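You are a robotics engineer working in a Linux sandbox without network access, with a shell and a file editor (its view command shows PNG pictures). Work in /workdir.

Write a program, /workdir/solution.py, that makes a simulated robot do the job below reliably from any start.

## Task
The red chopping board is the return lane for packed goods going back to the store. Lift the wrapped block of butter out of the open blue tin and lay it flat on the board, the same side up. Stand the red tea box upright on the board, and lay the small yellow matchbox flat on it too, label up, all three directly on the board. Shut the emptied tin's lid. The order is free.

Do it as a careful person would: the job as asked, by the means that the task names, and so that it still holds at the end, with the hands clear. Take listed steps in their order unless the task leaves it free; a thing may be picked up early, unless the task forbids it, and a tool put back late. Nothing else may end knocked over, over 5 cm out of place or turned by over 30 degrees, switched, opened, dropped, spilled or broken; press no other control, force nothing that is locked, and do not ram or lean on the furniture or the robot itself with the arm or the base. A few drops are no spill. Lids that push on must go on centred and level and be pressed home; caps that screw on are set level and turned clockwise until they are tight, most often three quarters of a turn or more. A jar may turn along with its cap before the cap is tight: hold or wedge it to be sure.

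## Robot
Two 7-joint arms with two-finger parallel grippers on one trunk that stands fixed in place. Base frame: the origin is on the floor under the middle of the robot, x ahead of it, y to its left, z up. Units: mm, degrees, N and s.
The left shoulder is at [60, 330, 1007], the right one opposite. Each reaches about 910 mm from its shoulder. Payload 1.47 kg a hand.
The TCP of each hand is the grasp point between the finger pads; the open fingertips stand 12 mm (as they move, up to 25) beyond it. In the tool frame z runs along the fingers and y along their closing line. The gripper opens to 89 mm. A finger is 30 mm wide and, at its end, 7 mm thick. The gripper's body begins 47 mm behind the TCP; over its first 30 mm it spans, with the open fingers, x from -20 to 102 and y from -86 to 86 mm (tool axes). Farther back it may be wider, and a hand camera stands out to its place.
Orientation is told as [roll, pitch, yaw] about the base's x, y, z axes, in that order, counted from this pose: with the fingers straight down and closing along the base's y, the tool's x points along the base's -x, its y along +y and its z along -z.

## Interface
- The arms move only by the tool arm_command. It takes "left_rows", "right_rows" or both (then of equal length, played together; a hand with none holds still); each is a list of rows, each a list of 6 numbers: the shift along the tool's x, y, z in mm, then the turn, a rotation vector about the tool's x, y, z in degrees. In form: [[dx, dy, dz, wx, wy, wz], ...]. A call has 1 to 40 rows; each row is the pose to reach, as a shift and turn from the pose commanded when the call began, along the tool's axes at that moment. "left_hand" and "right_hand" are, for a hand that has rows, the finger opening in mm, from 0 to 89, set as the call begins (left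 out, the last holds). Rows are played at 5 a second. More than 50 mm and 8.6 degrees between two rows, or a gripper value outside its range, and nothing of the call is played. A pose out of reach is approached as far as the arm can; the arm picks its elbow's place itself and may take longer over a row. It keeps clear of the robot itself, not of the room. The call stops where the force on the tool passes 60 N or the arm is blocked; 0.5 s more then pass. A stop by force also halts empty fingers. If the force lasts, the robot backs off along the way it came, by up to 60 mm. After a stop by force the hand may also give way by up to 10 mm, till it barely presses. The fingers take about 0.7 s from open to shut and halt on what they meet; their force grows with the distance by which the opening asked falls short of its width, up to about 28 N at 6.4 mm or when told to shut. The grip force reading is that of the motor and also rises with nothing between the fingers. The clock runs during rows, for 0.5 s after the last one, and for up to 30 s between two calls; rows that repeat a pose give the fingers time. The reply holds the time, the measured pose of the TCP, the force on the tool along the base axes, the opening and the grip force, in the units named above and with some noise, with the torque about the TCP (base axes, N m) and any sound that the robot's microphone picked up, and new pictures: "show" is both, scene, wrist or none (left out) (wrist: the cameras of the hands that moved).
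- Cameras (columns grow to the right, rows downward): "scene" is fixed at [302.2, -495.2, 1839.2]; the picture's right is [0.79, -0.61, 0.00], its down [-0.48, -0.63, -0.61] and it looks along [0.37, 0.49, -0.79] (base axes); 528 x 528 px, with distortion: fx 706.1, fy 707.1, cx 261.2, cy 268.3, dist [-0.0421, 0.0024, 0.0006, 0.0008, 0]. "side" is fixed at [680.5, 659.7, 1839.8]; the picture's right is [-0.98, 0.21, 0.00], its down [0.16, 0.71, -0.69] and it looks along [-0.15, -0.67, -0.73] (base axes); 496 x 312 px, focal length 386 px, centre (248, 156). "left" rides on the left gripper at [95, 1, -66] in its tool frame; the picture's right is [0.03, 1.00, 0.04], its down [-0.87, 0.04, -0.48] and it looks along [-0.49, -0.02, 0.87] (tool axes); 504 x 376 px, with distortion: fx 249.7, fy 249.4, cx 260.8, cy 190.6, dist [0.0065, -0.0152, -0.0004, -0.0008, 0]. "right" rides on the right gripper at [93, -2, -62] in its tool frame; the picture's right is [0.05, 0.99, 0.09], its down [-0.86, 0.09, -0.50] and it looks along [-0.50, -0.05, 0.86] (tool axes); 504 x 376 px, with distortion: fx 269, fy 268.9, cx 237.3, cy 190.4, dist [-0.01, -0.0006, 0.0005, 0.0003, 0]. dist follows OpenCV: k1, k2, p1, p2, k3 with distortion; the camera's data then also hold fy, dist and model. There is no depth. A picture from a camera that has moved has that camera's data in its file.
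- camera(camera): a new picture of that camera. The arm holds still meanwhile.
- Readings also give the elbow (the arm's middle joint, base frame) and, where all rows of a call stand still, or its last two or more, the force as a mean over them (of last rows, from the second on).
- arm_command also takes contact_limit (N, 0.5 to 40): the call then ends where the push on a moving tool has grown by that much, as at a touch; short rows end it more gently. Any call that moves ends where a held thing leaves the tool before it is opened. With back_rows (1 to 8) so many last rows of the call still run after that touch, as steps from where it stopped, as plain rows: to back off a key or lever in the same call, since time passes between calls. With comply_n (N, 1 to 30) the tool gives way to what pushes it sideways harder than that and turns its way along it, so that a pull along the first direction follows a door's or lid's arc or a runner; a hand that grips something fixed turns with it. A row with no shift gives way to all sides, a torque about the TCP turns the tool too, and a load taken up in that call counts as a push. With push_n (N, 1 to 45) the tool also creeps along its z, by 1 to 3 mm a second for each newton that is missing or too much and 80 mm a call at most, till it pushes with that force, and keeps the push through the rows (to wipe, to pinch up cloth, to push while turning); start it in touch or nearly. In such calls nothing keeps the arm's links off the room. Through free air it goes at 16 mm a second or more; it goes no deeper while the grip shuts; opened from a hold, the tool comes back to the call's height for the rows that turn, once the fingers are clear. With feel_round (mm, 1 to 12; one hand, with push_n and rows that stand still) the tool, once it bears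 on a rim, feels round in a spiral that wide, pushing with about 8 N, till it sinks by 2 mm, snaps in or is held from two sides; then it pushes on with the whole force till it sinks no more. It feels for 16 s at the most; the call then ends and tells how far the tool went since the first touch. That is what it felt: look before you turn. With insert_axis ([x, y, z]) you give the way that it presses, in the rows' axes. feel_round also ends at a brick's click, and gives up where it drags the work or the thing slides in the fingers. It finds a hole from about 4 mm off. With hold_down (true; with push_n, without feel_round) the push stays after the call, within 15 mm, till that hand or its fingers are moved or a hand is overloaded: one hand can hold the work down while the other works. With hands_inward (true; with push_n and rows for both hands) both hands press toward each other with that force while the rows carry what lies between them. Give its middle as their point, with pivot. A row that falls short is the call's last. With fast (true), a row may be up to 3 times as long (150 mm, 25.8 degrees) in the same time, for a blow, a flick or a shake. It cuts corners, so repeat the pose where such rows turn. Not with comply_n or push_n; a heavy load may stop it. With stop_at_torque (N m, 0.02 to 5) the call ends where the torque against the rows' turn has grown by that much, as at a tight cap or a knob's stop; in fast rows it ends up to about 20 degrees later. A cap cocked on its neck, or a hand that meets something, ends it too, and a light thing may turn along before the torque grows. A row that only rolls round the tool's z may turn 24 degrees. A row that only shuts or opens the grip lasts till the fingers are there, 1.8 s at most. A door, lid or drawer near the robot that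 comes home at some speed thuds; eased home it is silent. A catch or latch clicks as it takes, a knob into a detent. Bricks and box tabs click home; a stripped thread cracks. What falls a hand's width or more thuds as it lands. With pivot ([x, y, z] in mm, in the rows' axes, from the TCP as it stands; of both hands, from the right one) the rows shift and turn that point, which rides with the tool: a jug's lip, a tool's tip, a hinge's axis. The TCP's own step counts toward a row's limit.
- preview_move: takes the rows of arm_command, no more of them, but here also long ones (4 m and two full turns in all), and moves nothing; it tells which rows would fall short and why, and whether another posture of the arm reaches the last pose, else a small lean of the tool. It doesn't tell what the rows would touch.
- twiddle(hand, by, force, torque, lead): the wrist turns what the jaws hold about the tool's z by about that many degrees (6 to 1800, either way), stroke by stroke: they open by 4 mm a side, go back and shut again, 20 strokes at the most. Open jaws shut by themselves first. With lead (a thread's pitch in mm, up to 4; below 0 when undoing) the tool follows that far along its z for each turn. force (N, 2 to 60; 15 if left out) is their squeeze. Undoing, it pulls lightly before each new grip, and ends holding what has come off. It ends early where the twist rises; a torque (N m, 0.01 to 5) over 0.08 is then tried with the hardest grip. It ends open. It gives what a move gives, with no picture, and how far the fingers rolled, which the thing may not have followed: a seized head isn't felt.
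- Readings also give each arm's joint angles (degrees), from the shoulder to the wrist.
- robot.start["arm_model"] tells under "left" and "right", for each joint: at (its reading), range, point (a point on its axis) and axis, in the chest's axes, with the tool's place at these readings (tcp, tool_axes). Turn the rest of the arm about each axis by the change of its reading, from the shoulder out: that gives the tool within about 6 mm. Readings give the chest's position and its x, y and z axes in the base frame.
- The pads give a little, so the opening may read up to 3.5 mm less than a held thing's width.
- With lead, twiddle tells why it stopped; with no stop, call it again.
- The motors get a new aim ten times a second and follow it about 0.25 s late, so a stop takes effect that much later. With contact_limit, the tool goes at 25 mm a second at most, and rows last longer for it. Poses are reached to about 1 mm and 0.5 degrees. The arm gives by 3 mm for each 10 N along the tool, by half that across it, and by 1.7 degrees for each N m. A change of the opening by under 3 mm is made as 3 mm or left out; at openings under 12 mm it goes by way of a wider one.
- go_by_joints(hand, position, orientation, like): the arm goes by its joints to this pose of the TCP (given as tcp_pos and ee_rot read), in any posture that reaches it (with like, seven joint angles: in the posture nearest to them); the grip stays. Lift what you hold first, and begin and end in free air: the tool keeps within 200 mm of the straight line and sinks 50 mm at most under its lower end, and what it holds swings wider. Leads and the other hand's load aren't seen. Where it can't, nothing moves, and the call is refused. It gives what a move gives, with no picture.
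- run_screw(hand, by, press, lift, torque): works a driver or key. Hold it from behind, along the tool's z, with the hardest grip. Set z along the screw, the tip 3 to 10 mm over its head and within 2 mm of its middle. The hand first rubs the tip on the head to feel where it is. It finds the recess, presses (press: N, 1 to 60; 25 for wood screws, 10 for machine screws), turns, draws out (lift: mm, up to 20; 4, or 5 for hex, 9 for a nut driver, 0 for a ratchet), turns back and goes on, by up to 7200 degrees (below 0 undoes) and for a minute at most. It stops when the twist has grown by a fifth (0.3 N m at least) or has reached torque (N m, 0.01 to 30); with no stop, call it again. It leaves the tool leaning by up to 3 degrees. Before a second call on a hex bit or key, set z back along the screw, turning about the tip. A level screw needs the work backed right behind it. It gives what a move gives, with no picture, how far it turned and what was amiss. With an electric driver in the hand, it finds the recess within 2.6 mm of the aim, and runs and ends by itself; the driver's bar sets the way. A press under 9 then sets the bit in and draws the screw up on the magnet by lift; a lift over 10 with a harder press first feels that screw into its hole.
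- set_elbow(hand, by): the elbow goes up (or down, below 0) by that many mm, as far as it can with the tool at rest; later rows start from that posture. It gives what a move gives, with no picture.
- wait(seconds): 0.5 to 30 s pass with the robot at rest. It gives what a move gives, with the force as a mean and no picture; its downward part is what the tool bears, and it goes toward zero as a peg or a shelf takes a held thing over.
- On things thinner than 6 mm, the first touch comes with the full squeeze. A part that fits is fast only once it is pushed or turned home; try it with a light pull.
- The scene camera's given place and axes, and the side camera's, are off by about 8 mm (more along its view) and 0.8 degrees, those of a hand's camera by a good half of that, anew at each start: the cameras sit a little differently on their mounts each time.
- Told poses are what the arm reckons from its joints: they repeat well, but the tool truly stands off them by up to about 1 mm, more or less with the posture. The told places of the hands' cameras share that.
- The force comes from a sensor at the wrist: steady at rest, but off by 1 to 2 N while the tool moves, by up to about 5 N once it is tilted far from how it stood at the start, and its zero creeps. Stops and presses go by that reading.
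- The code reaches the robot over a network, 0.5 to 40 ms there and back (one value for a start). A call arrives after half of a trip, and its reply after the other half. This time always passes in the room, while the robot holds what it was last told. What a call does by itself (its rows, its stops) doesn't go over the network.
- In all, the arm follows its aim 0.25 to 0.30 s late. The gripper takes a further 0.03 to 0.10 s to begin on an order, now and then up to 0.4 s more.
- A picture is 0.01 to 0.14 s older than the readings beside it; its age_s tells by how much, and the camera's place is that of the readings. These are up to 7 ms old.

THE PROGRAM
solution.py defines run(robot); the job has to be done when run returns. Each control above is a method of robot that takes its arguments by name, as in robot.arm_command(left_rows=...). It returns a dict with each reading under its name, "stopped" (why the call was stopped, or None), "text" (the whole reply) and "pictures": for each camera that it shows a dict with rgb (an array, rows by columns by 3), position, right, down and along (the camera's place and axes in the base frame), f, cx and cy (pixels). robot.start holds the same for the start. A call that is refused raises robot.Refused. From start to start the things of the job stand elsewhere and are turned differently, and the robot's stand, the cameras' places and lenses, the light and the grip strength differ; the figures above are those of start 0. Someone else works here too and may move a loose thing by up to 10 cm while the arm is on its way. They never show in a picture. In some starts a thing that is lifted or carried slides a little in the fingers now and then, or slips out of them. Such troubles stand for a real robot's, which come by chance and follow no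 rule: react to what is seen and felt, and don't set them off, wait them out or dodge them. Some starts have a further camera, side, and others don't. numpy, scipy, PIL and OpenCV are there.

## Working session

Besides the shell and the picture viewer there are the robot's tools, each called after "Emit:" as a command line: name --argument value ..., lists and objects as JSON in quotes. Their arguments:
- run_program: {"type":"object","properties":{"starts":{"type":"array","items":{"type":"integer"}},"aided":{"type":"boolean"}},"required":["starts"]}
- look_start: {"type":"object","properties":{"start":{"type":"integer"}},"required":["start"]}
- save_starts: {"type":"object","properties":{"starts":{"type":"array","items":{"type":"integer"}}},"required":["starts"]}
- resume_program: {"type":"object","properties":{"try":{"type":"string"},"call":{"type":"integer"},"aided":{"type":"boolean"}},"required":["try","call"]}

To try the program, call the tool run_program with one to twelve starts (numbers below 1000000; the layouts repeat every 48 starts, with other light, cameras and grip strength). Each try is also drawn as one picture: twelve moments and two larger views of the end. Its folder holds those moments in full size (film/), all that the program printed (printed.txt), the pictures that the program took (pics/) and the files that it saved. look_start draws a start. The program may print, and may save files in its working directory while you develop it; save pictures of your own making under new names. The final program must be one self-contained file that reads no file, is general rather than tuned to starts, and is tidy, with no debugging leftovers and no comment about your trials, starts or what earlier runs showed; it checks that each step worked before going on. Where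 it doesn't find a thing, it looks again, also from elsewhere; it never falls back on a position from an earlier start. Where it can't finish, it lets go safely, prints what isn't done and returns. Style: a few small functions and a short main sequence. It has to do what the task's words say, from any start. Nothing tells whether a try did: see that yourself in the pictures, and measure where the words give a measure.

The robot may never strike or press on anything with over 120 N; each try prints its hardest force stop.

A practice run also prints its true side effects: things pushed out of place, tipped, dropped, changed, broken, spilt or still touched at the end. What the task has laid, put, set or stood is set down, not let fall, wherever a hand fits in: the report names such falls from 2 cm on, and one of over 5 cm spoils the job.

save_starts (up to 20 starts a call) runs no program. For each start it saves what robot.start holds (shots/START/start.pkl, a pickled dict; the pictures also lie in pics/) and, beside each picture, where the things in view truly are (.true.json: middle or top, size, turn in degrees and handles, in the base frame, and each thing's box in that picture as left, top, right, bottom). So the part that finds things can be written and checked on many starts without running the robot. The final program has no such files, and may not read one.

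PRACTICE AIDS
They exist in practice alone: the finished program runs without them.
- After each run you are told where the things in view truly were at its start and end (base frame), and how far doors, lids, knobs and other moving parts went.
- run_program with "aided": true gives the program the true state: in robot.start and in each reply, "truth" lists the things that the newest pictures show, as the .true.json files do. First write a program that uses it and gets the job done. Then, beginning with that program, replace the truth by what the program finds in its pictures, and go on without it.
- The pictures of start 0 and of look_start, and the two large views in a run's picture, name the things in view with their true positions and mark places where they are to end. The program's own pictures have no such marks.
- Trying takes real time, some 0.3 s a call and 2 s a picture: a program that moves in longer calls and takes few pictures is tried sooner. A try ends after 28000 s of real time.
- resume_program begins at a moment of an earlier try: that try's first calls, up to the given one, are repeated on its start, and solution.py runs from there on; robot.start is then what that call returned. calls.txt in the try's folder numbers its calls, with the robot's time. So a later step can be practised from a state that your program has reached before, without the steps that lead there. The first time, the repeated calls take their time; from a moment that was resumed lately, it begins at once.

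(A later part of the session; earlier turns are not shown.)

```bash
cd /workdir && wc -l src/* && cat src/a_geo.py src/b_see.py
```

```text
  205 src/a_geo.py
  173 src/b_see.py
   73 src/b_world.py
  163 src/c_arm.py
  122 src/d_carry.py
  113 src/e_tin.py
  207 src/f_butter.py
   74 src/g_main.py
 1130 total
"""Lays the butter, the tea box and the matchbox on the chopping board and shuts the tin.

Things are boxes of known size, found by fitting their outlines to pictures. A pose of a hand is
[x, y, z, roll, pitch, heading]: the heading points to the side that carries the camera, and with a
positive pitch the fingers point that way too. Units are mm, degrees and N.
"""
from contextlib import suppress
from dataclasses import dataclass, replace
from functools import lru_cache, partial
from itertools import islice, product

import cv2
import numpy as np
from scipy.spatial.transform import Rotation

SIZES = {"board": (240, 360, 12), "tin": (130, 150, 100), "lid": (134, 152, 4),
         "tea box": (140, 70, 120), "matchbox": (55, 38, 16), "butter": (100, 55, 36), "cup": (86, 86, 95)}
GOODS = {"tea box": 120, "matchbox": -5, "butter": -95}  # their places along the board, away from the tin
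WALL, FLOOR = 3, 4  # thickness of the tin's walls and of its bottom
SHELF = 420  # free height under the shelf
OPEN = 89
LIFT = 45  # how high things are carried
UP = np.array([0, 0, 1.0])
CORNERS = np.array(list(product((-0.5, 0.5), repeat=3)))
EDGES = np.array([(i, i + bit) for bit in (4, 2, 1) for i in range(8) if not i & bit])
rng = np.random.default_rng(0)


class Trouble(Exception):
    """A step did not go as planned."""


# ---------------------------------------------------------------- geometry

def wrap(angle, period=360):
    return (angle + period / 2) % period - period / 2


def direction(angle):
    angle = np.radians(angle)
    return np.stack([np.cos(angle), np.sin(angle), 0 * angle], -1)


def bearing(vector):
    return np.degrees(np.arctan2(vector[..., 1], vector[..., 0]))


def rotation(roll, pitch, yaw):
    angles = np.stack(np.broadcast_arrays(roll, pitch, yaw), -1).astype(float)
    turn = Rotation.from_euler("xyz", angles.reshape(-1, 3), degrees=True)
    return turn.as_matrix().reshape(angles.shape + (3,))


def tool_axes(pose):
    return rotation(-pose[..., 3], -pose[..., 4], pose[..., 5]) * [1, -1, -1]


def make_pose(position, roll, pitch, heading):
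    return np.stack(np.broadcast_arrays(*np.moveaxis(position, -1, 0), roll, pitch, heading), -1)


def shifted(pose, shift):
    return pose + np.concatenate([shift, 0 * shift], -1)


def backed(pose, distance):
    """The pose drawn back along the fingers."""
    return shifted(pose, -distance * tool_axes(pose)[..., 2])


def from_above(poses, height):
    """Ways that come straight down to the poses."""
    return np.stack([shifted(poses, UP * height), poses], -2)


def grid(*values):
    return np.array(list(product(*values)), float).T


def trace(points, spacing):
    """Points along a polyline, at most that far apart."""
    points = np.array(points, float)
    return np.concatenate([np.linspace(a, b, int(np.linalg.norm(b - a) / spacing) + 2)
                           for a, b in zip(points, points[1:])])


@dataclass
class Box:
    """A box, or an array of boxes. Pitch raises its -x end. The tin is hollow and the cup is round."""
    centre: np.ndarray
    yaw: float
    size: tuple
    pitch: float = 0
    name: str = ""

    @property
    def axes(self):
        return rotation(0, self.pitch, self.yaw)

    @property
    def top(self):
        return self.centre[..., 2] + self.size[2] / 2

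    def point(self, x, y, z=0):
        local = np.stack(np.broadcast_arrays(x, y, z), -1)
        return self.centre + (self.axes @ local[..., None])[..., 0]

    def local(self, points):
        return (points - self.centre) @ self.axes

    def pick(self, index):
        return replace(self, centre=self.centre[index], yaw=self.yaw[index])

    def corners(self):
        return self.centre[..., None, :] + (CORNERS * self.size) @ self.axes.swapaxes(-1, -2)

    def edge_points(self, count=7):
        ends = self.corners()[..., EDGES, :]
        points = np.linspace(ends[..., 0, :], ends[..., 1, :], count, axis=-2)
        return points.reshape(points.shape[:-3] + (-1, 3))

    def distance(self, points):
        x, y, z = np.moveaxis(np.abs(self.local(points)) - np.divide(self.size, 2), -1, 0)
        side = np.maximum(x, y)
        if self.name == "cup":
            side = np.hypot(x + self.size[0] / 2, y + self.size[1] / 2) - self.size[0] / 2
        if self.name == "tin":
            side = np.maximum(side, 0.7 * (x + y) + 4)  # the corners are rounded
            side = np.abs(side + WALL / 2) - WALL / 2
        return np.maximum(side, z)


def lid_point(tin, angle, radius, above):
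    """A point at that radius from the hinge and that far above the outside of the lid."""
    hinge = Box(tin.point(tin.size[0] / 2, 0, tin.size[2] / 2 + 2), tin.yaw, (0, 0, 0), angle)
    return hinge.point(-radius, 0, above + 2)


def lid_box(tin, angle):
    return Box(lid_point(tin, angle, tin.size[0] / 2, -2), tin.yaw, SIZES["lid"], angle)


def linkage(opening):
    """Angle of the finger links, and how far the fingertips stand beyond the TCP."""
    swing = np.arcsin((opening / 2 - 9) / 55)
    return swing, 55 * np.cos(swing) - 30


@lru_cache(None)
def hand_shape(opening):
    """Points on the edges of the fingers, palm, camera and wrist, in tool axes."""
    swing, tip = linkage(opening)
    y = opening / 2
    knuckle = (7, 35 + 54 * np.sin(swing + 0.41), 54 * np.cos(swing + 0.41) - 91)
    both_sides = [
        trace([(15, 13, -76), (15.5, y, tip - 45), (15.5, y, tip), (0, y, tip), (0, y + 7, tip),
               (15.5, y + 7, tip), (15.5, y + 7, tip - 8), (15.5, y + 13.3, tip - 8), (0, y + 13.3, tip - 8)], 5),
        trace([(15.5, y + 13.3, tip - 8), (15.5, y + 13.3, tip - 40), (13, y + 33, tip - 58), knuckle, (7, 45, -97)], 5),
        trace([(20, 0, -47), (20, 50, -47), (0, 50, -47)], 6),
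        trace([(20, 50, -47), (28, 50, -100)], 6),
        trace([(45, 0, -150), (45, 0, -290), (32, 32, -290), (32, 32, -150), (0, 45, -150),
               (0, 45, -290)], 50)]
    one_side = [trace([(35, 14, -100), (66, 16, -72), (90, 16, -59), (108, 16, -85), (35, 14, -125)], 9),
                trace([(-33, 15, -78), (-57, 15, -78), (-57, 15, -115)], 15)]
    half = np.concatenate(both_sides + [part * [-1, 1, 1] for part in both_sides] + one_side)
    return np.unique(np.concatenate([half, half * [1, -1, 1]]), axis=0)


def clearance(poses, shape, obstacles):
    """For each pose, the least distance from a shape in tool axes to the obstacles."""
    points = poses[..., None, :3] + shape @ tool_axes(poses).swapaxes(-1, -2)
    return np.min([box.distance(points).min(-1) for box in obstacles], axis=0)


def is_clear(ways, shape, obstacles, margin):
    """For each way (an array of poses), whether the shape keeps that margin at all its poses."""
    clear = np.ones(len(ways), bool)
    for points in (shape[::11], shape):
        left = np.flatnonzero(clear)
        for first in range(0, len(left), 50):
            batch = left[first:first + 50]
            clear[batch] = clearance(ways[batch], points, obstacles).min(1) > margin
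    return clear


def tips_at(point, roll, pitch, heading, opening):
    """The pose that puts the point midway between the fingertips there."""
    return backed(make_pose(point, roll, pitch, heading), linkage(opening)[1])


def carried(poses, box, goals):
    """The poses that stand to the goals as the given ones stand to the box."""
    position = goals.point(*np.moveaxis(box.local(poses[..., :3]), -1, 0))
    return make_pose(position, poses[..., 3], poses[..., 4], poses[..., 5] + goals.yaw - box.yaw)


def room(boxes, obstacles):
    points = boxes.edge_points()
    return np.min([box.distance(points).min(-1) for box in obstacles], axis=0)


def inset(boxes, frame):
    """How far the boxes lie within the sides of the frame."""
    return (np.divide(frame.size, 2) - abs(frame.local(boxes.corners())))[..., :2].min((-1, -2))



# ---------------------------------------------------------------- seeing
# A colour is (lightness, red against green, green against blue), all three as logarithms.

COLOURS = {"board": ((3.9, 0.45, -0.3), (6, 1.3, 0.3)), "tea box": ((4.3, 0.45, -0.25), (6, 1.4, 0.6)),
           "tin": ((0, -0.8, -0.6), (6, -0.05, -0.05)), "matchbox": ((4.1, -0.15, 0.45), (6, 0.4, 1.6)),
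           "butter": ((4.1, -0.2, 0.12), (6, 0.5, 0.65)), "finger": ((0, -0.2, -0.15), (4.9, 0.2, 0.2))}
OUTLINES = {"tea box": (132, 65, 120), "butter": (98, 54, 36), "matchbox": (55, 38, 1)}  # what shows of them
SURE = {"board": 0.45, "tin": 0.5, "tea box": 0.55, "matchbox": 0.75, "butter": 0.65}  # least scores
BLURS = (10, 5, 2.5, 1)


class View:
    """A picture without its distortion. Given the arm, it corrects the camera's place and hides the fingers."""

    def __init__(self, picture, arm=None):
        self.focus, self.position, self.exact = picture["f"], np.array(picture["position"], float), bool(arm)
        lens = np.array([[self.focus, 0, picture["cx"]], [0, picture.get("fy", self.focus), picture["cy"]], UP])
        self.matrix = lens @ [picture["right"], picture["down"], picture["along"]]
        rgb = cv2.undistort(np.float32(picture["rgb"]) + 8, lens, np.array(picture.get("dist", [0.0] * 5)))
        hidden = np.uint8(rgb.min(-1) < 7)
        if arm:
            pose, shape = arm.pose, hand_shape(arm.opening)
            self.position += tool_axes(pose) @ arm.camera_shift
            for side in (1, -1):
                finger = shape[(side * shape[:, 1] > 0) & (shape[:, 2] > -70) & (abs(shape[:, 0]) < 16)]
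                pixels = self.project(pose[:3] + finger @ tool_axes(pose).T)
                cv2.fillConvexPoly(hidden, cv2.convexHull(np.int32(np.c_[pixels.real, pixels.imag])), 1)
        self.layers = {}
        for blur in BLURS:
            red, green, blue = cv2.split(np.log(cv2.GaussianBlur(rgb, (0, 0), blur).clip(8)))
            self.layers[blur] = cv2.merge([np.maximum(red, blue), red - green, green - blue])
            self.layers[blur][cv2.dilate(hidden, np.ones((7, 7))) > 0] = np.nan

    def project(self, points):
        """Pixels as complex numbers."""
        u, v, depth = np.moveaxis((points - self.position) @ self.matrix.T, -1, 0)
        return (u + 1j * v) / np.maximum(depth, 1)

    def colour(self, pixels, blur):
        pixels = pixels.astype(np.complex64)
        return cv2.remap(self.layers[blur], pixels.real, pixels.imag, cv2.INTER_LINEAR, borderValue=[np.nan] * 3)

    def spots(self, name, height):
        """The points at that height that show the thing's colour."""
        v, u = np.nonzero(likeness(self.layers[2.5], name) > 0.7)
        rays = np.c_[u, v, np.ones(len(u))] @ np.linalg.inv(self.matrix).T
        return self.position + rays * (height - self.position[2]) / np.minimum(rays[:, 2:], -1e-6)

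    def support(self, boxes, name, blur, edges=True, unseen=0.7):
        """From 0 to 1, how well the outlines of the boxes follow borders with the thing's colour inside."""
        eye = ((self.position - boxes.centre)[:, None] @ boxes.axes) * CORNERS[EDGES].sum(1)
        outline = edges & ((eye > np.divide(boxes.size, 2)).sum(-1) == 1)
        pixels = self.project(boxes.edge_points(5 + int(14 / blur))).reshape(*outline.shape, -1)[outline]
        owner, pieces = np.nonzero(outline)[0], np.diff(pixels) + 1e-6
        middles, normals = pixels[:, 1:] - pieces / 2, 1j * pieces / abs(pieces)
        normals *= (blur + 1) * np.sign(((middles - self.project(boxes.centre)[owner, None]) / normals).real)
        inside = self.colour(middles - normals, blur)
        change = (inside - self.colour(middles + normals, blur)) / [0.3, 0.2, 0.2]
        if name not in ("tin", "finger"):
            change[..., 0] = change[..., 0].clip(0)  # the other things are lighter than what they lie on
        contrast = (change ** 2).sum(-1)
        weight = np.minimum(abs(pieces), 30) * np.where(np.isnan(contrast), unseen, 1)
        total, border, colour = (np.bincount(owner, np.nansum(weight * value, 1), len(eye)) for value in
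                                 (1, contrast / (contrast + 1), np.nan_to_num(likeness(inside, name) / 0.75, nan=1)))
        return border / (total + 1e-6) * np.minimum(colour / (total + 1e-6), 1) ** 2


def likeness(colours, name):
    low, high = np.float32(COLOURS[name])
    light, red, green = np.moveaxis(np.maximum(low - colours, colours - high), -1, 0)
    return np.clip(1 - np.maximum(light / 0.5, np.maximum(red, green) / 0.2), 0, 1)


def climb(score, seeds, step, blurs):
    """Improves the seeds by ever smaller random steps in ever sharper pictures. Returns the best and its score."""
    for blur in blurs:
        for shrink in (1, 0.7, 0.5, 0.3):
            noise = rng.normal(size=(len(seeds), 500 // len(seeds), len(step)))
            noise[:, 0] = 0
            trials = seeds[:, None] + noise * step * blur * shrink
            scores = score(trials.reshape(-1, len(step)), blur).reshape(len(seeds), -1)
            seeds = trials[np.arange(len(seeds)), scores.argmax(1)]
        seeds = seeds[np.argsort(-scores.max(1))[:int(2 * blur)]]
    return seeds[0], scores.max()


def camera_shift(shots):
    """How far a hand camera sits from its told place, from views of the open fingers and the hand's poses."""
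    def score(shifts, blur):
        return sum(view.support(Box(pose[:3] + ([0, y, -8] - shifts) @ tool_axes(pose).T, pose[5], (30, 7, 40), -pose[4]),
                                "finger", blur) for view, pose in shots for y in (-48, 48))

    return climb(score, rng.normal(0, 4, (30, 3)), np.full(3, 0.5), BLURS[1:])[0]


def resting(world, name, places):
    """Boxes at the places (x, y, yaw), on the counter or on what lies there."""
    centre = np.insert(places[..., :2], 2, world.counter + SIZES[name][2] / 2, -1)
    if name in GOODS:
        for under, height in ((world.things["board"], SIZES["board"][2]), (world.things["tin"], FLOOR)):
            centre[..., 2] += height * (2 * abs(under.local(centre)) < under.size)[..., :2].all(-1)
    return Box(centre, places[..., 2], SIZES[name], name=name)


def match(world, view, name, places, blur):
    """Scores for places (x, y, yaw, angle of the lid) of a thing, a little higher where it was seen last."""
    boxes = resting(world, name, places)
    if name == "tin":
        angle = places[:, 3].clip(0, 105)
        lid = view.support(lid_box(boxes, angle), name, blur, CORNERS[EDGES[:, 0], 0] < 0, 0.01)
        boxes.centre[angle < 5, 2] += 5
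        score = 0.6 * view.support(boxes, name, blur) + np.where(angle < 45, 0.25, 0.4) * lid
    else:
        size = OUTLINES.get(name, boxes.size)
        score = view.support(Box(boxes.point(0, 0, (boxes.size[2] - size[2]) / 2), boxes.yaw, size), name, blur)
    if name in world.things:
        known = world.things[name]
        change = np.c_[(boxes.centre - known.centre)[:, :2], wrap(boxes.yaw - known.yaw, 180)] / [25, 25, 15]
        score += 0.3 / (1 + (change ** 2).sum(1))
    return score


def likely_spots(world, view, name):
    """Points with the thing's colour that lie in the work area and do not belong to the tin or the tea box."""
    spots = view.spots(name, world.counter + SIZES[name][2])
    spots = spots[(spots[:, 0] > 0) & (np.hypot(spots[:, 0], abs(spots[:, 1]) - 330) < 950)]
    if "board" in world.things:
        spots = spots[(abs(world.things["board"].local(spots) + [130, 0, 0]) < [300, 550, 200]).all(1)]
    if name in ("matchbox", "butter"):
        for other in ("tin", "tea box"):
            spots = spots[world.things[other].distance(np.linspace(spots, view.position, 50)[:20]).min(0) > 5]
    return spots


def fit(world, view, name):
    """The place where the thing fits best into a view, and its score."""
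    spots, size, score = likely_spots(world, view, name), SIZES[name], partial(match, world, view, name)
    if len(spots) == 0:
        return np.zeros(4), 0
    pixel = np.median(np.linalg.norm(spots - view.position, axis=1)) / view.focus
    blurs = [blur for blur in BLURS if blur <= max(size[1] / pixel / 10, 2.5)]
    seeds = np.c_[rng.choice(spots, 5000)[:, :2], rng.uniform((-90, -30), (90, 105), (5000, 2))]
    seeds[:, 2] += bearing(seeds)
    if name in world.things:
        seeds[:300, :3] = rng.normal([*world.things[name].centre[:2], world.things[name].yaw], [6, 6, 3], (300, 3))
    seeds = seeds[np.argsort(-score(seeds, blurs[0]))[:800]]
    distinct = np.unique(np.round(seeds / [size[1] / 3, size[1] / 3, 30, 90]), axis=0, return_index=True)[1]
    return climb(score, seeds[np.sort(distinct)[:30]], pixel * np.array([0.8, 0.8, 100 / max(size), 1.5]), blurs)


def consensus(world, views, name):
    """The place on which the views agree most, taken from an exact view if there is one, and its score."""
    places, scores = map(np.array, zip(*(fit(world, view, name) for view in views)))
    votes = (scores - 0.3).clip(0) * [1 if view.exact else 0.4 for view in views]
    best = np.argmax(votes + (np.linalg.norm(places[:, None, :2] - places[:, :2], axis=2) < 55) @ votes)
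    return places[best], scores[best]


def find_cup(world, views):
    """The cup that stands among the things, found by its bright rim, or None."""
    points = world.things["board"].point(*np.mgrid[-400:100:2, -550:550:2], SIZES["cup"][2] - 6)
    ring, votes = cv2.circle(np.zeros((41, 41), np.float32), (20, 20), 17, 1), 0
    for view in views:
        colour = view.colour(view.project(points), 1)
        pale = np.nan_to_num(colour[..., 0] - abs(colour[..., 1:]).sum(-1), nan=6)
        ridges = cv2.morphologyEx(pale, cv2.MORPH_TOPHAT, np.ones((9, 9))).clip(0, 0.8)
        rings = (cv2.filter2D(ridges, -1, ring / ring.sum()) - cv2.blur(ridges, (17, 17)) - 0.2).clip(0)
        votes += rings if view.exact else 0.5 * cv2.dilate(rings, np.ones((25, 25)))
    rim = points.reshape(-1, 3)[votes.argmax()]
    world.cupvotes=votes.max()
    return resting(world, "cup", np.r_[rim[:2], 0]) if votes.max() > 0.15 else None
```

```bash
cd /workdir && cat src/c_arm.py src/b_world.py
```

```text
# ---------------------------------------------------------------- arms

def steps(way, speed=35):
    """One pose for each row along the waypoints. Going down is slow, to keep any knock soft."""
    poses = []
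    for a, b in zip(way, way[1:]):
        count = max(np.linalg.norm((b - a)[:3]) / speed, (a[2] - b[2]) / 9, abs(b - a)[3:].sum() / 7)
        poses.extend(np.linspace(a, b, int(count) + 2)[1:])
    return np.array(poses)


class Arm:
    def __init__(self, world, name):
        self.world, self.robot, self.name = world, world.robot, name
        self.side = 1 if name == "left" else -1
        self.shoulder = np.array([60, 330 * self.side, 1007])
        self.opening = OPEN
        self.load = None  # points on the held thing, in tool axes
        self.finger_views, self.camera_shift = [], np.zeros(3)

    def read(self, key):
        return np.array(self.world.readings[f"{self.name}_{key}"])

    @property
    def pose(self):
        """The measured pose, its heading counted the way the last joint is wound."""
        pose = np.r_[self.read("tcp_pos"), self.read("ee_rot") + [0, 0, 180]]
        wound = bearing(self.wrist(pose)) + self.side * self.read("joint angles")[6]
        pose[5] = wound + wrap(pose[5] - wound)
        return pose

    def wrist(self, poses):
        return backed(poses, 247)[..., :3] - self.shoulder

    def unwound(self, ways):
        """The same ways with headings that begin within the range of the last joint."""
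        first = ways[..., :1, :]
        twist = first[..., 5] - bearing(self.wrist(first))
        return ways + (wrap(twist) - twist)[..., None] * np.eye(6)[5]

    def slack(self, poses):
        """How far (mm or degrees) the poses lie within the arm's limits."""
        wrist = self.wrist(poses)
        along = (wrist * tool_axes(poses)[..., 2]).sum(-1)
        across = np.sqrt((wrist ** 2).sum(-1) - along ** 2) - 76
        return np.min([642 - np.hypot(along, across), np.hypot(wrist[..., 0], wrist[..., 1]) - 150,
                       wrist[..., 0] - 30, 178 - abs(poses[..., 5] - bearing(wrist))], axis=0)

    def clear_ways(self, ways, opening, obstacles, margin, cost=0):
        """Yields cost, index and poses of the ways that are in reach and clear, the cheapest first."""
        ways = self.unwound(ways)
        slack = self.slack(ways).min(1)
        cost = cost - np.minimum(slack, 30)
        order = np.flatnonzero(slack > 0)[np.argsort(cost[slack > 0])]
        for batch in np.array_split(order, len(order) // 100 + 1):
            for index in batch[is_clear(ways[batch], hand_shape(opening), obstacles, margin)]:
                if is_clear(steps(ways[index], 10)[None], hand_shape(opening), obstacles, margin):
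                    yield cost[index], index, ways[index]

    def best_way(self, *arguments):
        for found in self.clear_ways(*arguments):
            return found
        raise Trouble(f"the {self.name} hand has no room or reach")

    def command(self, poses, **options):
        here = self.pose
        axes = tool_axes(here)
        turns = Rotation.from_matrix(axes.T @ tool_axes(poses)).as_rotvec(degrees=True)
        options[f"{self.name}_rows"] = np.c_[(poses[:, :3] - here[:3]) @ axes, turns].tolist()
        self.world.readings = self.robot.arm_command(**options)
        return self.world.readings["stopped"]

    def move(self, *way, speed=35):
        """Goes through the waypoints, and raises Trouble if the hand does not get there."""
        poses = steps([self.pose, *way], speed)
        for first in range(0, len(poses), 24):
            part = poses[first:first + 24]
            stopped = self.command(part)
            miss = self.pose - part[-1]
            if stopped or np.linalg.norm(miss[:3]) > 10 or abs(wrap(miss[3:])).max() > 5:
                raise Trouble(stopped or f"the {self.name} hand did not reach its pose")

    def feel(self, goal, limit=3):
        """Goes straight to the goal but stops at a touch. Returns the distance that was left."""
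        for _ in range(6):
            here = self.pose
            poses = steps([here, goal], 5)
            stopped = self.command(poses[:40], contact_limit=limit)
            if np.linalg.norm((self.pose - here)[:3]) < 1.5 if stopped else len(poses) <= 40:
                break
        return np.linalg.norm((self.pose - goal)[:3])

    def grip(self, opening):
        if opening != self.opening:
            self.opening = opening
            self.command(np.array([self.pose] * 5), **{f"{self.name}_hand": opening})
        return self.read("grip_width")

    def rise(self, height):
        self.move(shifted(self.pose, UP * height), speed=15)

    def travel(self, goal, obstacles, opening=None):
        """Goes to the goal by the shortest of many ways that is in reach and clear of the obstacles."""
        start, goal = ends = np.r_[[self.pose], self.unwound(goal[None])]
        shape = hand_shape(self.opening)
        shape = shape if self.load is None else np.r_[shape, self.load]
        obstacles = obstacles + [arm.body() for arm in self.world.arms if arm is not self]
        margins = np.minimum((20, 8), clearance(ends, shape, obstacles).min() - 1)
        slack = min(0, self.slack(ends).min() - 1)
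        detour = rng.uniform(0, 0.5, (600, 2, 1)) * (ends[::-1] - ends)
        detour[..., :3] += rng.uniform([-220, -180, 0], [60, 180, 260], (600, 2, 3))
        detour[::2, :, 2] = 0
        vias = ends + np.linspace(0, 1, 600)[:, None, None] * detour
        floor = self.world.counter + 190 * (self.load is None and np.linalg.norm((goal - start)[:2]) > 120)
        vias[::3, :, 2] = np.maximum(vias[::3, :, 2], floor)
        ways = np.array([[start, *pair, goal] for pair in vias])
        lengths = np.linalg.norm(np.diff(ways[..., :3], axis=1) * [1, 1, 4], axis=2).sum(1)
        for margin, way in product(margins, ways[np.lexsort((lengths, vias[..., 2].min(1) < floor))]):
            poses = steps(way, 15)
            if self.slack(poses).min() > slack and is_clear(poses[None], shape, obstacles, margin):
                self.move(*way[1:], speed=35 if self.load is None else 20)
                return self.grip(self.opening if opening is None else opening)
        raise Trouble(f"no clear way for the {self.name} hand")

    def park(self):
        goal = np.array([430, 350 * self.side, 1240, 0, 45, -15 * self.side])
        if np.linalg.norm(self.pose - goal) > 10:
            self.travel(goal, self.world.obstacles(), OPEN)

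    def take_over(self):
        """Sends the other hand out of the way."""
        for arm in self.world.arms:
            if arm is not self:
                arm.park()

    def body(self):
        """A box round the hand, for the other arm to keep clear of."""
        pose = self.pose
        return Box(pose[:3] + tool_axes(pose) @ [25, 0, -135], pose[5], (170, 180, 330), -pose[4])

    def look(self):
        picture = self.world.picture(self.name)
        if self.opening == OPEN and len(self.finger_views) < 5:
            self.finger_views.append((View(picture), self.pose))
            self.camera_shift = camera_shift(self.finger_views)
        return View(picture, self)

    def spot(self, name):
        """Finds a thing with the hand's camera. Returns how far it is from where it was expected."""
        return self.world.locate(name, [self.look()])


def best_arm(world, ways, obstacles, margin, cost):
    """The arm that has the cheapest clear way with open fingers, and that way. The other arm makes room."""
    options = [(price, arm, way) for arm in world.arms
               for price, _, way in islice(arm.clear_ways(ways, OPEN, obstacles, margin, cost), 1)]
    if not options:
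        raise Trouble("no hand has room or reach")
    _, arm, way = min(options, key=lambda option: option[0] + np.linalg.norm(option[1].wrist(option[2][0])) / 20)
    arm.take_over()
    return arm, way


# ---------------------------------------------------------------- what is known of the room

class World:
    def __init__(self, robot):
        self.robot, self.readings = robot, robot.start
        self.arms = [Arm(self, "left"), Arm(self, "right")]
        self.counter = 900  # the usual height of a kitchen counter, until it has been touched
        self.things = {"counter": Box((self.counter - 500) * UP, 0, (4000, 4000, 1000))}
        self.tin_home = None  # where the tin stood before it was drawn forward
        self.views = []

    def obstacles(self, *without):
        return [box for name, box in self.things.items() if name not in without]

    def picture(self, camera):
        return self.robot.camera(camera=camera)["pictures"][camera]

    def locate(self, name, views):
        """Finds a thing in the views. Returns how far it is from where it was expected."""
        place, score = consensus(self, views, name)
        if score < SURE[name]:
            raise Trouble(f"the {name} is not to be seen")
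        box = resting(self, name, place)
        expected = self.things.get(name, box)
        self.things[name] = replace(box, yaw=expected.yaw + wrap(box.yaw - expected.yaw, 180))
        if name == "tin":
            self.things["lid"] = lid_box(box, place[3].clip(0, 105))
        return np.linalg.norm(self.things[name].corners() - expected.corners(), axis=1).max()

    def look_over(self, place):
        """Adds a view of a place (x, y, yaw) and its surroundings, from a little elsewhere each time."""
        back, turn = rng.uniform((0, -35), (380, 35), (150, 2)).T
        heading = turn + (self.things["board"].yaw if "board" in self.things else place[2])
        position = np.r_[place[:2], self.counter + 370] - back[:, None] * direction(heading)
        ways = from_above(make_pose(position, 0, 15 + back / 10, heading), 1)
        arm, way = best_arm(self, ways, self.obstacles(), 40, abs(back - 330) / 5 + abs(turn) / 3)
        arm.travel(way[0], self.obstacles(), OPEN)
        self.views.append(arm.look())

    def search(self, name):
        """Looks where the views so far suggest a thing, and then elsewhere until it is found."""
        place, _ = consensus(self, self.views, name)
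        for angle in rng.permutation(range(-60, 61, 20)):
            with suppress(Trouble):
                self.look_over(place)
                return self.locate(name, self.views)
            place = np.r_[600 * direction(angle)[:2], angle]
        raise Trouble(f"the {name} is nowhere to be seen")

    def survey(self):
        self.views = [View(self.picture(camera)) for camera in self.robot.start["pictures"]]
        for name in ("tin", "board", "tea box", "matchbox"):
            self.search(name)
        self.locate_all()

    def locate_all(self):
        for name in ("tin", "board", "tea box", "matchbox"):
            self.locate(name, self.views)
        tin, board = self.things["tin"], self.things["board"]
        try:
            self.locate("butter", self.views)
        except Trouble:  # the walls of the tin may hide it; it is looked for there before it is taken
            if self.things["lid"].pitch < 45:
                raise
            self.things["butter"] = resting(self, "butter", np.r_[tin.centre[:2], tin.yaw])
        if cup := find_cup(self, self.views):
            self.things["cup"] = cup
        foot = np.r_[(self.tin_home or tin).centre[:2], self.counter]  # the shelf begins about over the tin
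        yaw = board.yaw + np.clip(wrap(bearing(board.point(-50, 0) - foot) - 90 - board.yaw, 180), -12, 12)
        self.things.setdefault("shelf", Box(foot + 300 * direction(yaw) + (SHELF + 300) * UP, yaw, (600, 2000, 600)))
        self.things["counter"].centre[2] = self.counter - 500
```

```bash
cd /workdir && cat src/d_carry.py src/e_tin.py
```

```text
# ---------------------------------------------------------------- carrying

def span(box, heading):
    """The width of a box between the fingers of a hand with that heading."""
    return box.size[int(abs(wrap(heading - box.yaw, 180)) < 45)]


def loose(box, heading):
    """An opening that passes round the box."""
    return min(span(box, heading) + 22, OPEN)


def free_spots(world, name, halt_cost):
    """Places for a thing and their costs: on the board, or before it as a halt on the way there."""
    board, size = world.things["board"], SIZES[name]
    x, y, turn = grid(range(-190, 21, 15), range(-150, 151, 15), range(0, 360, 15))
    spots = Box(board.point(x, y, (size[2] - board.size[2]) / 2), board.yaw + turn, size)
    margin = inset(spots, board)
    on_board = margin > 18
    beside = board.local(spots.corners())[..., 0].max(1) < -board.size[0] / 2 - 15
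    spots.centre[on_board, 2] += board.size[2]
    space = room(spots, world.obstacles(name, "counter", "board"))
    astray = abs(y + GOODS[name] * np.sign(board.local(world.things["tin"].centre)[1]))
    cost = np.where(on_board, astray + 0.2 * abs(x + 40) + np.maximum(30 - margin, 0), halt_cost + 0.1 * astray)
    usable = (on_board | beside) & (space > 25)
    return spots.pick(usable), (cost - 0.5 * np.minimum(space, 90))[usable]


def set_down_way(world, arm, name, hold, spots, costs):
    """Cost, place and way for setting down the thing, when it is held at that pose."""
    poses = carried(hold, world.things[name], spots)
    aslant = abs(np.sin(np.radians(poses[:, 5] - bearing(spots.centre - arm.shoulder))))
    ways = np.stack([shifted(poses, UP * (LIFT - 12)), poses, backed(poses, 75)], 1)
    opening, obstacles = loose(world.things[name], hold[5]), world.obstacles(name, "counter", "board")
    cost, index, way = arm.best_way(ways, opening, obstacles, 11, costs + 15 * aslant)
    return cost, spots.pick(index), way


def choose_grasp(world, name, halt_cost):
    """The arm and the way to take a thing that lead to the best place for it."""
    box, spots, options = world.things[name], free_spots(world, name, halt_cost), []
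    pitch, obstacles = np.array([0, 15, 30, 45]), world.obstacles(name, "counter", "board")
    half, (cos, sin, _) = box.size[2] / 2, direction(pitch).T
    height = np.maximum(half - 42 * cos + 15.5 * sin, (3 if name == "matchbox" else 14) + 15.5 * sin - half)
    for arm, heading in product(world.arms, box.yaw + np.arange(0, 360, 90 if name == "matchbox" else 180)):
        tips = box.point(0, 0, height) + 10 * sin[:, None] * direction(heading)
        holds = tips_at(tips, 0, pitch, heading, span(box, heading))
        ways = np.stack([backed(holds, 72 + half / 2), holds, shifted(holds, UP * LIFT)], 1)
        costs = abs(pitch - 20) / 2 + 3 * span(box, heading) - 8 * clearance(holds, hand_shape(OPEN), obstacles).clip(max=12)
        for cost, _, way in arm.clear_ways(ways, loose(box, heading), obstacles, 6, costs):
            with suppress(Trouble):
                options.append((cost + set_down_way(world, arm, name, way[1], *spots)[0], arm, way))
    if not options:
        raise Trouble(f"no hand has room or reach to carry the {name}")
    return min(options, key=lambda option: option[0])[1:]


def close_on(world, arm, name):
    """Closes the fingers on a thing, which lines it up with them."""
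    box, pose = world.things[name], arm.pose
    width = span(box, pose[5])
    for opening in range(width - 3, width - 6, -1):  # just enough to hold it without crushing it
        arm.grip(opening + 4)
        squeeze = width - arm.grip(opening)
        if arm.read("gripper_force") > 4 or squeeze > 3.5:
            break
    axes = tool_axes(pose)
    centre = box.centre - axes[:, 1] * ((box.centre - pose[:3]) @ axes[:, 1])
    world.things[name] = Box(centre, box.yaw + wrap(pose[5] - box.yaw, 90), box.size)
    arm.load = (world.things[name].edge_points() - pose[:3]) @ axes
    if squeeze < -4 or arm.read("gripper_force") < 1:
        raise Trouble(f"the fingers did not close on the {name}")
    return pose


def pick_up(world, name, halt_cost):
    """Takes a thing from the counter or the board. Returns the arm and the pose of its hold."""
    for _ in range(4):
        arm, way = choose_grasp(world, name, halt_cost)
        box = world.things[name]
        arm.take_over()
        arm.travel(way[0], world.obstacles(), OPEN)
        if arm.spot(name) < 25:
            way = carried(way, box, world.things[name])
            arm.move(way[0])
            arm.grip(loose(world.things[name], way[0, 5]))
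            if arm.feel(way[1]) < 4 and arm.spot(name) < 15:
                hold = close_on(world, arm, name)
                arm.rise(LIFT)
                return arm, hold
            arm.move(way[0], speed=15)
            arm.spot(name)
    raise Trouble(f"the fingers did not get round the {name}")


def put_down(world, arm, name, hold, halt_cost):
    """Sets the held thing down until it touches, lets go and looks where it stands."""
    _, spot, way = set_down_way(world, arm, name, hold, *free_spots(world, name, halt_cost))
    arm.travel(way[0], world.obstacles(name))
    if arm.feel(shifted(way[1], -20 * UP)) < 2:
        raise Trouble(f"the {name} did not touch down")
    arm.load = None
    arm.grip(loose(spot, way[1, 5]))
    world.things[name] = spot
    arm.move(backed(arm.pose, 75), speed=15)
    arm.grip(OPEN)
    arm.spot(name)


def on_board(world, name):
    return inset(world.things[name], world.things["board"]) > 5


def bring_to_board(world, name):
    for halt_cost in (70, 500, 500):
        if not on_board(world, name):
            arm, hold = lift_butter(world) if name == "butter" and butter_in_tin(world) else pick_up(world, name, halt_cost)
            put_down(world, arm, name, hold, halt_cost)
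    if not on_board(world, name):
        raise Trouble(f"the {name} did not get onto the board")


# ---------------------------------------------------------------- the tin

def tin_arm(world):
    arm = min(world.arms, key=lambda arm: np.linalg.norm(world.things["tin"].centre - arm.shoulder))
    arm.take_over()
    return arm


def inspect_tin(world, arm):
    """Looks straight down at the tin, and updates it, its lid and what lies in it."""
    for _ in range(3):
        tin = world.things["tin"]
        back = np.arange(0, 100, 10)
        poses = make_pose(tin.point(-55 - back, 0, 140), 0, 34 + back / 4, tin.yaw)
        arm.travel(arm.best_way(from_above(poses, 1), OPEN, world.obstacles(), 15, back)[2][1], world.obstacles(), OPEN)
        views, full = [arm.look()], butter_in_tin(world)
        if world.locate("tin", views) < 25:
            if full:
                world.locate("butter", views)
            return world.things["tin"]
    raise Trouble("the tin does not stay in its place")


def move_tin(world, shift):
    for name in ["lid", "tin"] + ["butter"] * butter_in_tin(world):
        world.things[name] = replace(world.things[name], centre=world.things[name].centre + shift)


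def pull_needed(world, arm):
    """How far the tin has to come forward to be clear of the shelf and in reach of an upright hand."""
    centre = world.things["tin"].centre
    return max(np.linalg.norm((centre - arm.shoulder)[:2]) - 605, 75 - world.things["shelf"].distance(centre + 600 * UP))


def pull_tin(world, arm):
    """Pinches a side wall and draws the tin forward."""
    tin, length = world.things["tin"], pull_needed(world, arm)
    side, x, pitch, turn = grid((-1, 1), (-25, -10, 5), (25, 35, 45), (0, -15, 15, -30, 30))
    pinch = make_pose(tin.point(x, side * (tin.size[1] - WALL) / 2, tin.size[2] / 2 - 3), 0, pitch, tin.yaw)
    pulls = -length * direction(tin.yaw + turn)
    space = room(Box(tin.centre + pulls, tin.yaw, tin.size), world.obstacles("counter", "tin", "lid", "butter"))
    cost = abs(turn) / 3 + abs(x + 10) / 5 - 5 * np.minimum(space, 15)
    _, index, way = arm.best_way(from_above(pinch, 55), 30, world.obstacles(), 4, cost)
    if space[index] < 0:
        raise Trouble("there is no room before the tin")
    arm.travel(way[0], world.obstacles(), 30)
    if arm.feel(way[1]) > 4:
        raise Trouble("the hand did not get over the tin's wall")
    arm.grip(0)
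    world.tin_home = world.tin_home or tin
    arm.move(shifted(arm.pose, pulls[index]), speed=8)
    move_tin(world, pulls[index])
    arm.grip(30)
    arm.rise(55)


def sweep_lid(world, arm, angles, radii, heights):
    """Leads the outer fingertip of a hand that leans over the tin along the lid's arc."""
    tin = world.things["tin"]
    tips = np.array([lid_point(tin, *place) for place in zip(angles, radii, heights)])
    ways = []
    for side in (1, -1):
        poses = tips_at(tips + 35 * side * direction(tin.yaw + 90), 35 * side, 0, tin.yaw + 90 * side, 60)
        poses = shifted(poses, -30 * side * tool_axes(poses)[..., 1])
        ways.append([backed(poses[0], 50), *poses])
    way = arm.best_way(np.array(ways), 60, world.obstacles("tin", "lid", "butter"), 10)[2]
    arm.travel(way[0], world.obstacles(), 60)
    if arm.feel(way[1]) > 5:
        raise Trouble("the hand met the edge of the lid")
    arm.move(*way[2:], speed=8)
    world.things["lid"] = lid_box(tin, angles[-1])


def open_lid(world, arm):
    sweep_lid(world, arm, (world.things["lid"].pitch, 101), (105, 105), (-25, -10))
    arm.move(backed(arm.pose, 50))


def shut_lid(world):
    arm = tin_arm(world)
    for _ in range(3):
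        inspect_tin(world, arm)
        angle = world.things["lid"].pitch
        if angle < 2:
            return
        angles = np.linspace(angle, 0, 8)
        sweep_lid(world, arm, angles, 110 + 0.08 * angles, 10 + 0.2 * angles)
        arm.feel(shifted(arm.pose, -25 * UP), limit=10)
        arm.rise(60)
    raise Trouble("the lid does not stay shut")


def push_tin_back(world):
    """Pushes the tin back to where it stood, with both fingers on its front."""
    arm = tin_arm(world)
    for _ in range(3):
        tin, home = inspect_tin(world, arm), world.tin_home
        if home is None or np.linalg.norm(tin.centre - home.centre) < 25:
            return
        pitch = np.array([35, 25, 15])
        touch = tips_at(tin.point(-tin.size[0] / 2 - 13, 0, -10), 0, pitch, tin.yaw, OPEN)
        before = shifted(touch, -15 * direction(tin.yaw))
        ways = np.stack([shifted(before, 90 * UP), before, touch, carried(touch, tin, home)], 1)
        way = arm.best_way(ways, OPEN, world.obstacles("tin", "lid", "butter"), 5, -pitch)[2]
        arm.travel(way[0], world.obstacles())
        if arm.feel(way[1]) > 5:
            raise Trouble("the hand met something before the tin")
        arm.move(*way[2:], speed=6)
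        move_tin(world, home.centre - tin.centre)
        arm.move(backed(arm.pose, 60))
    raise Trouble("the tin did not go back to its place")
```

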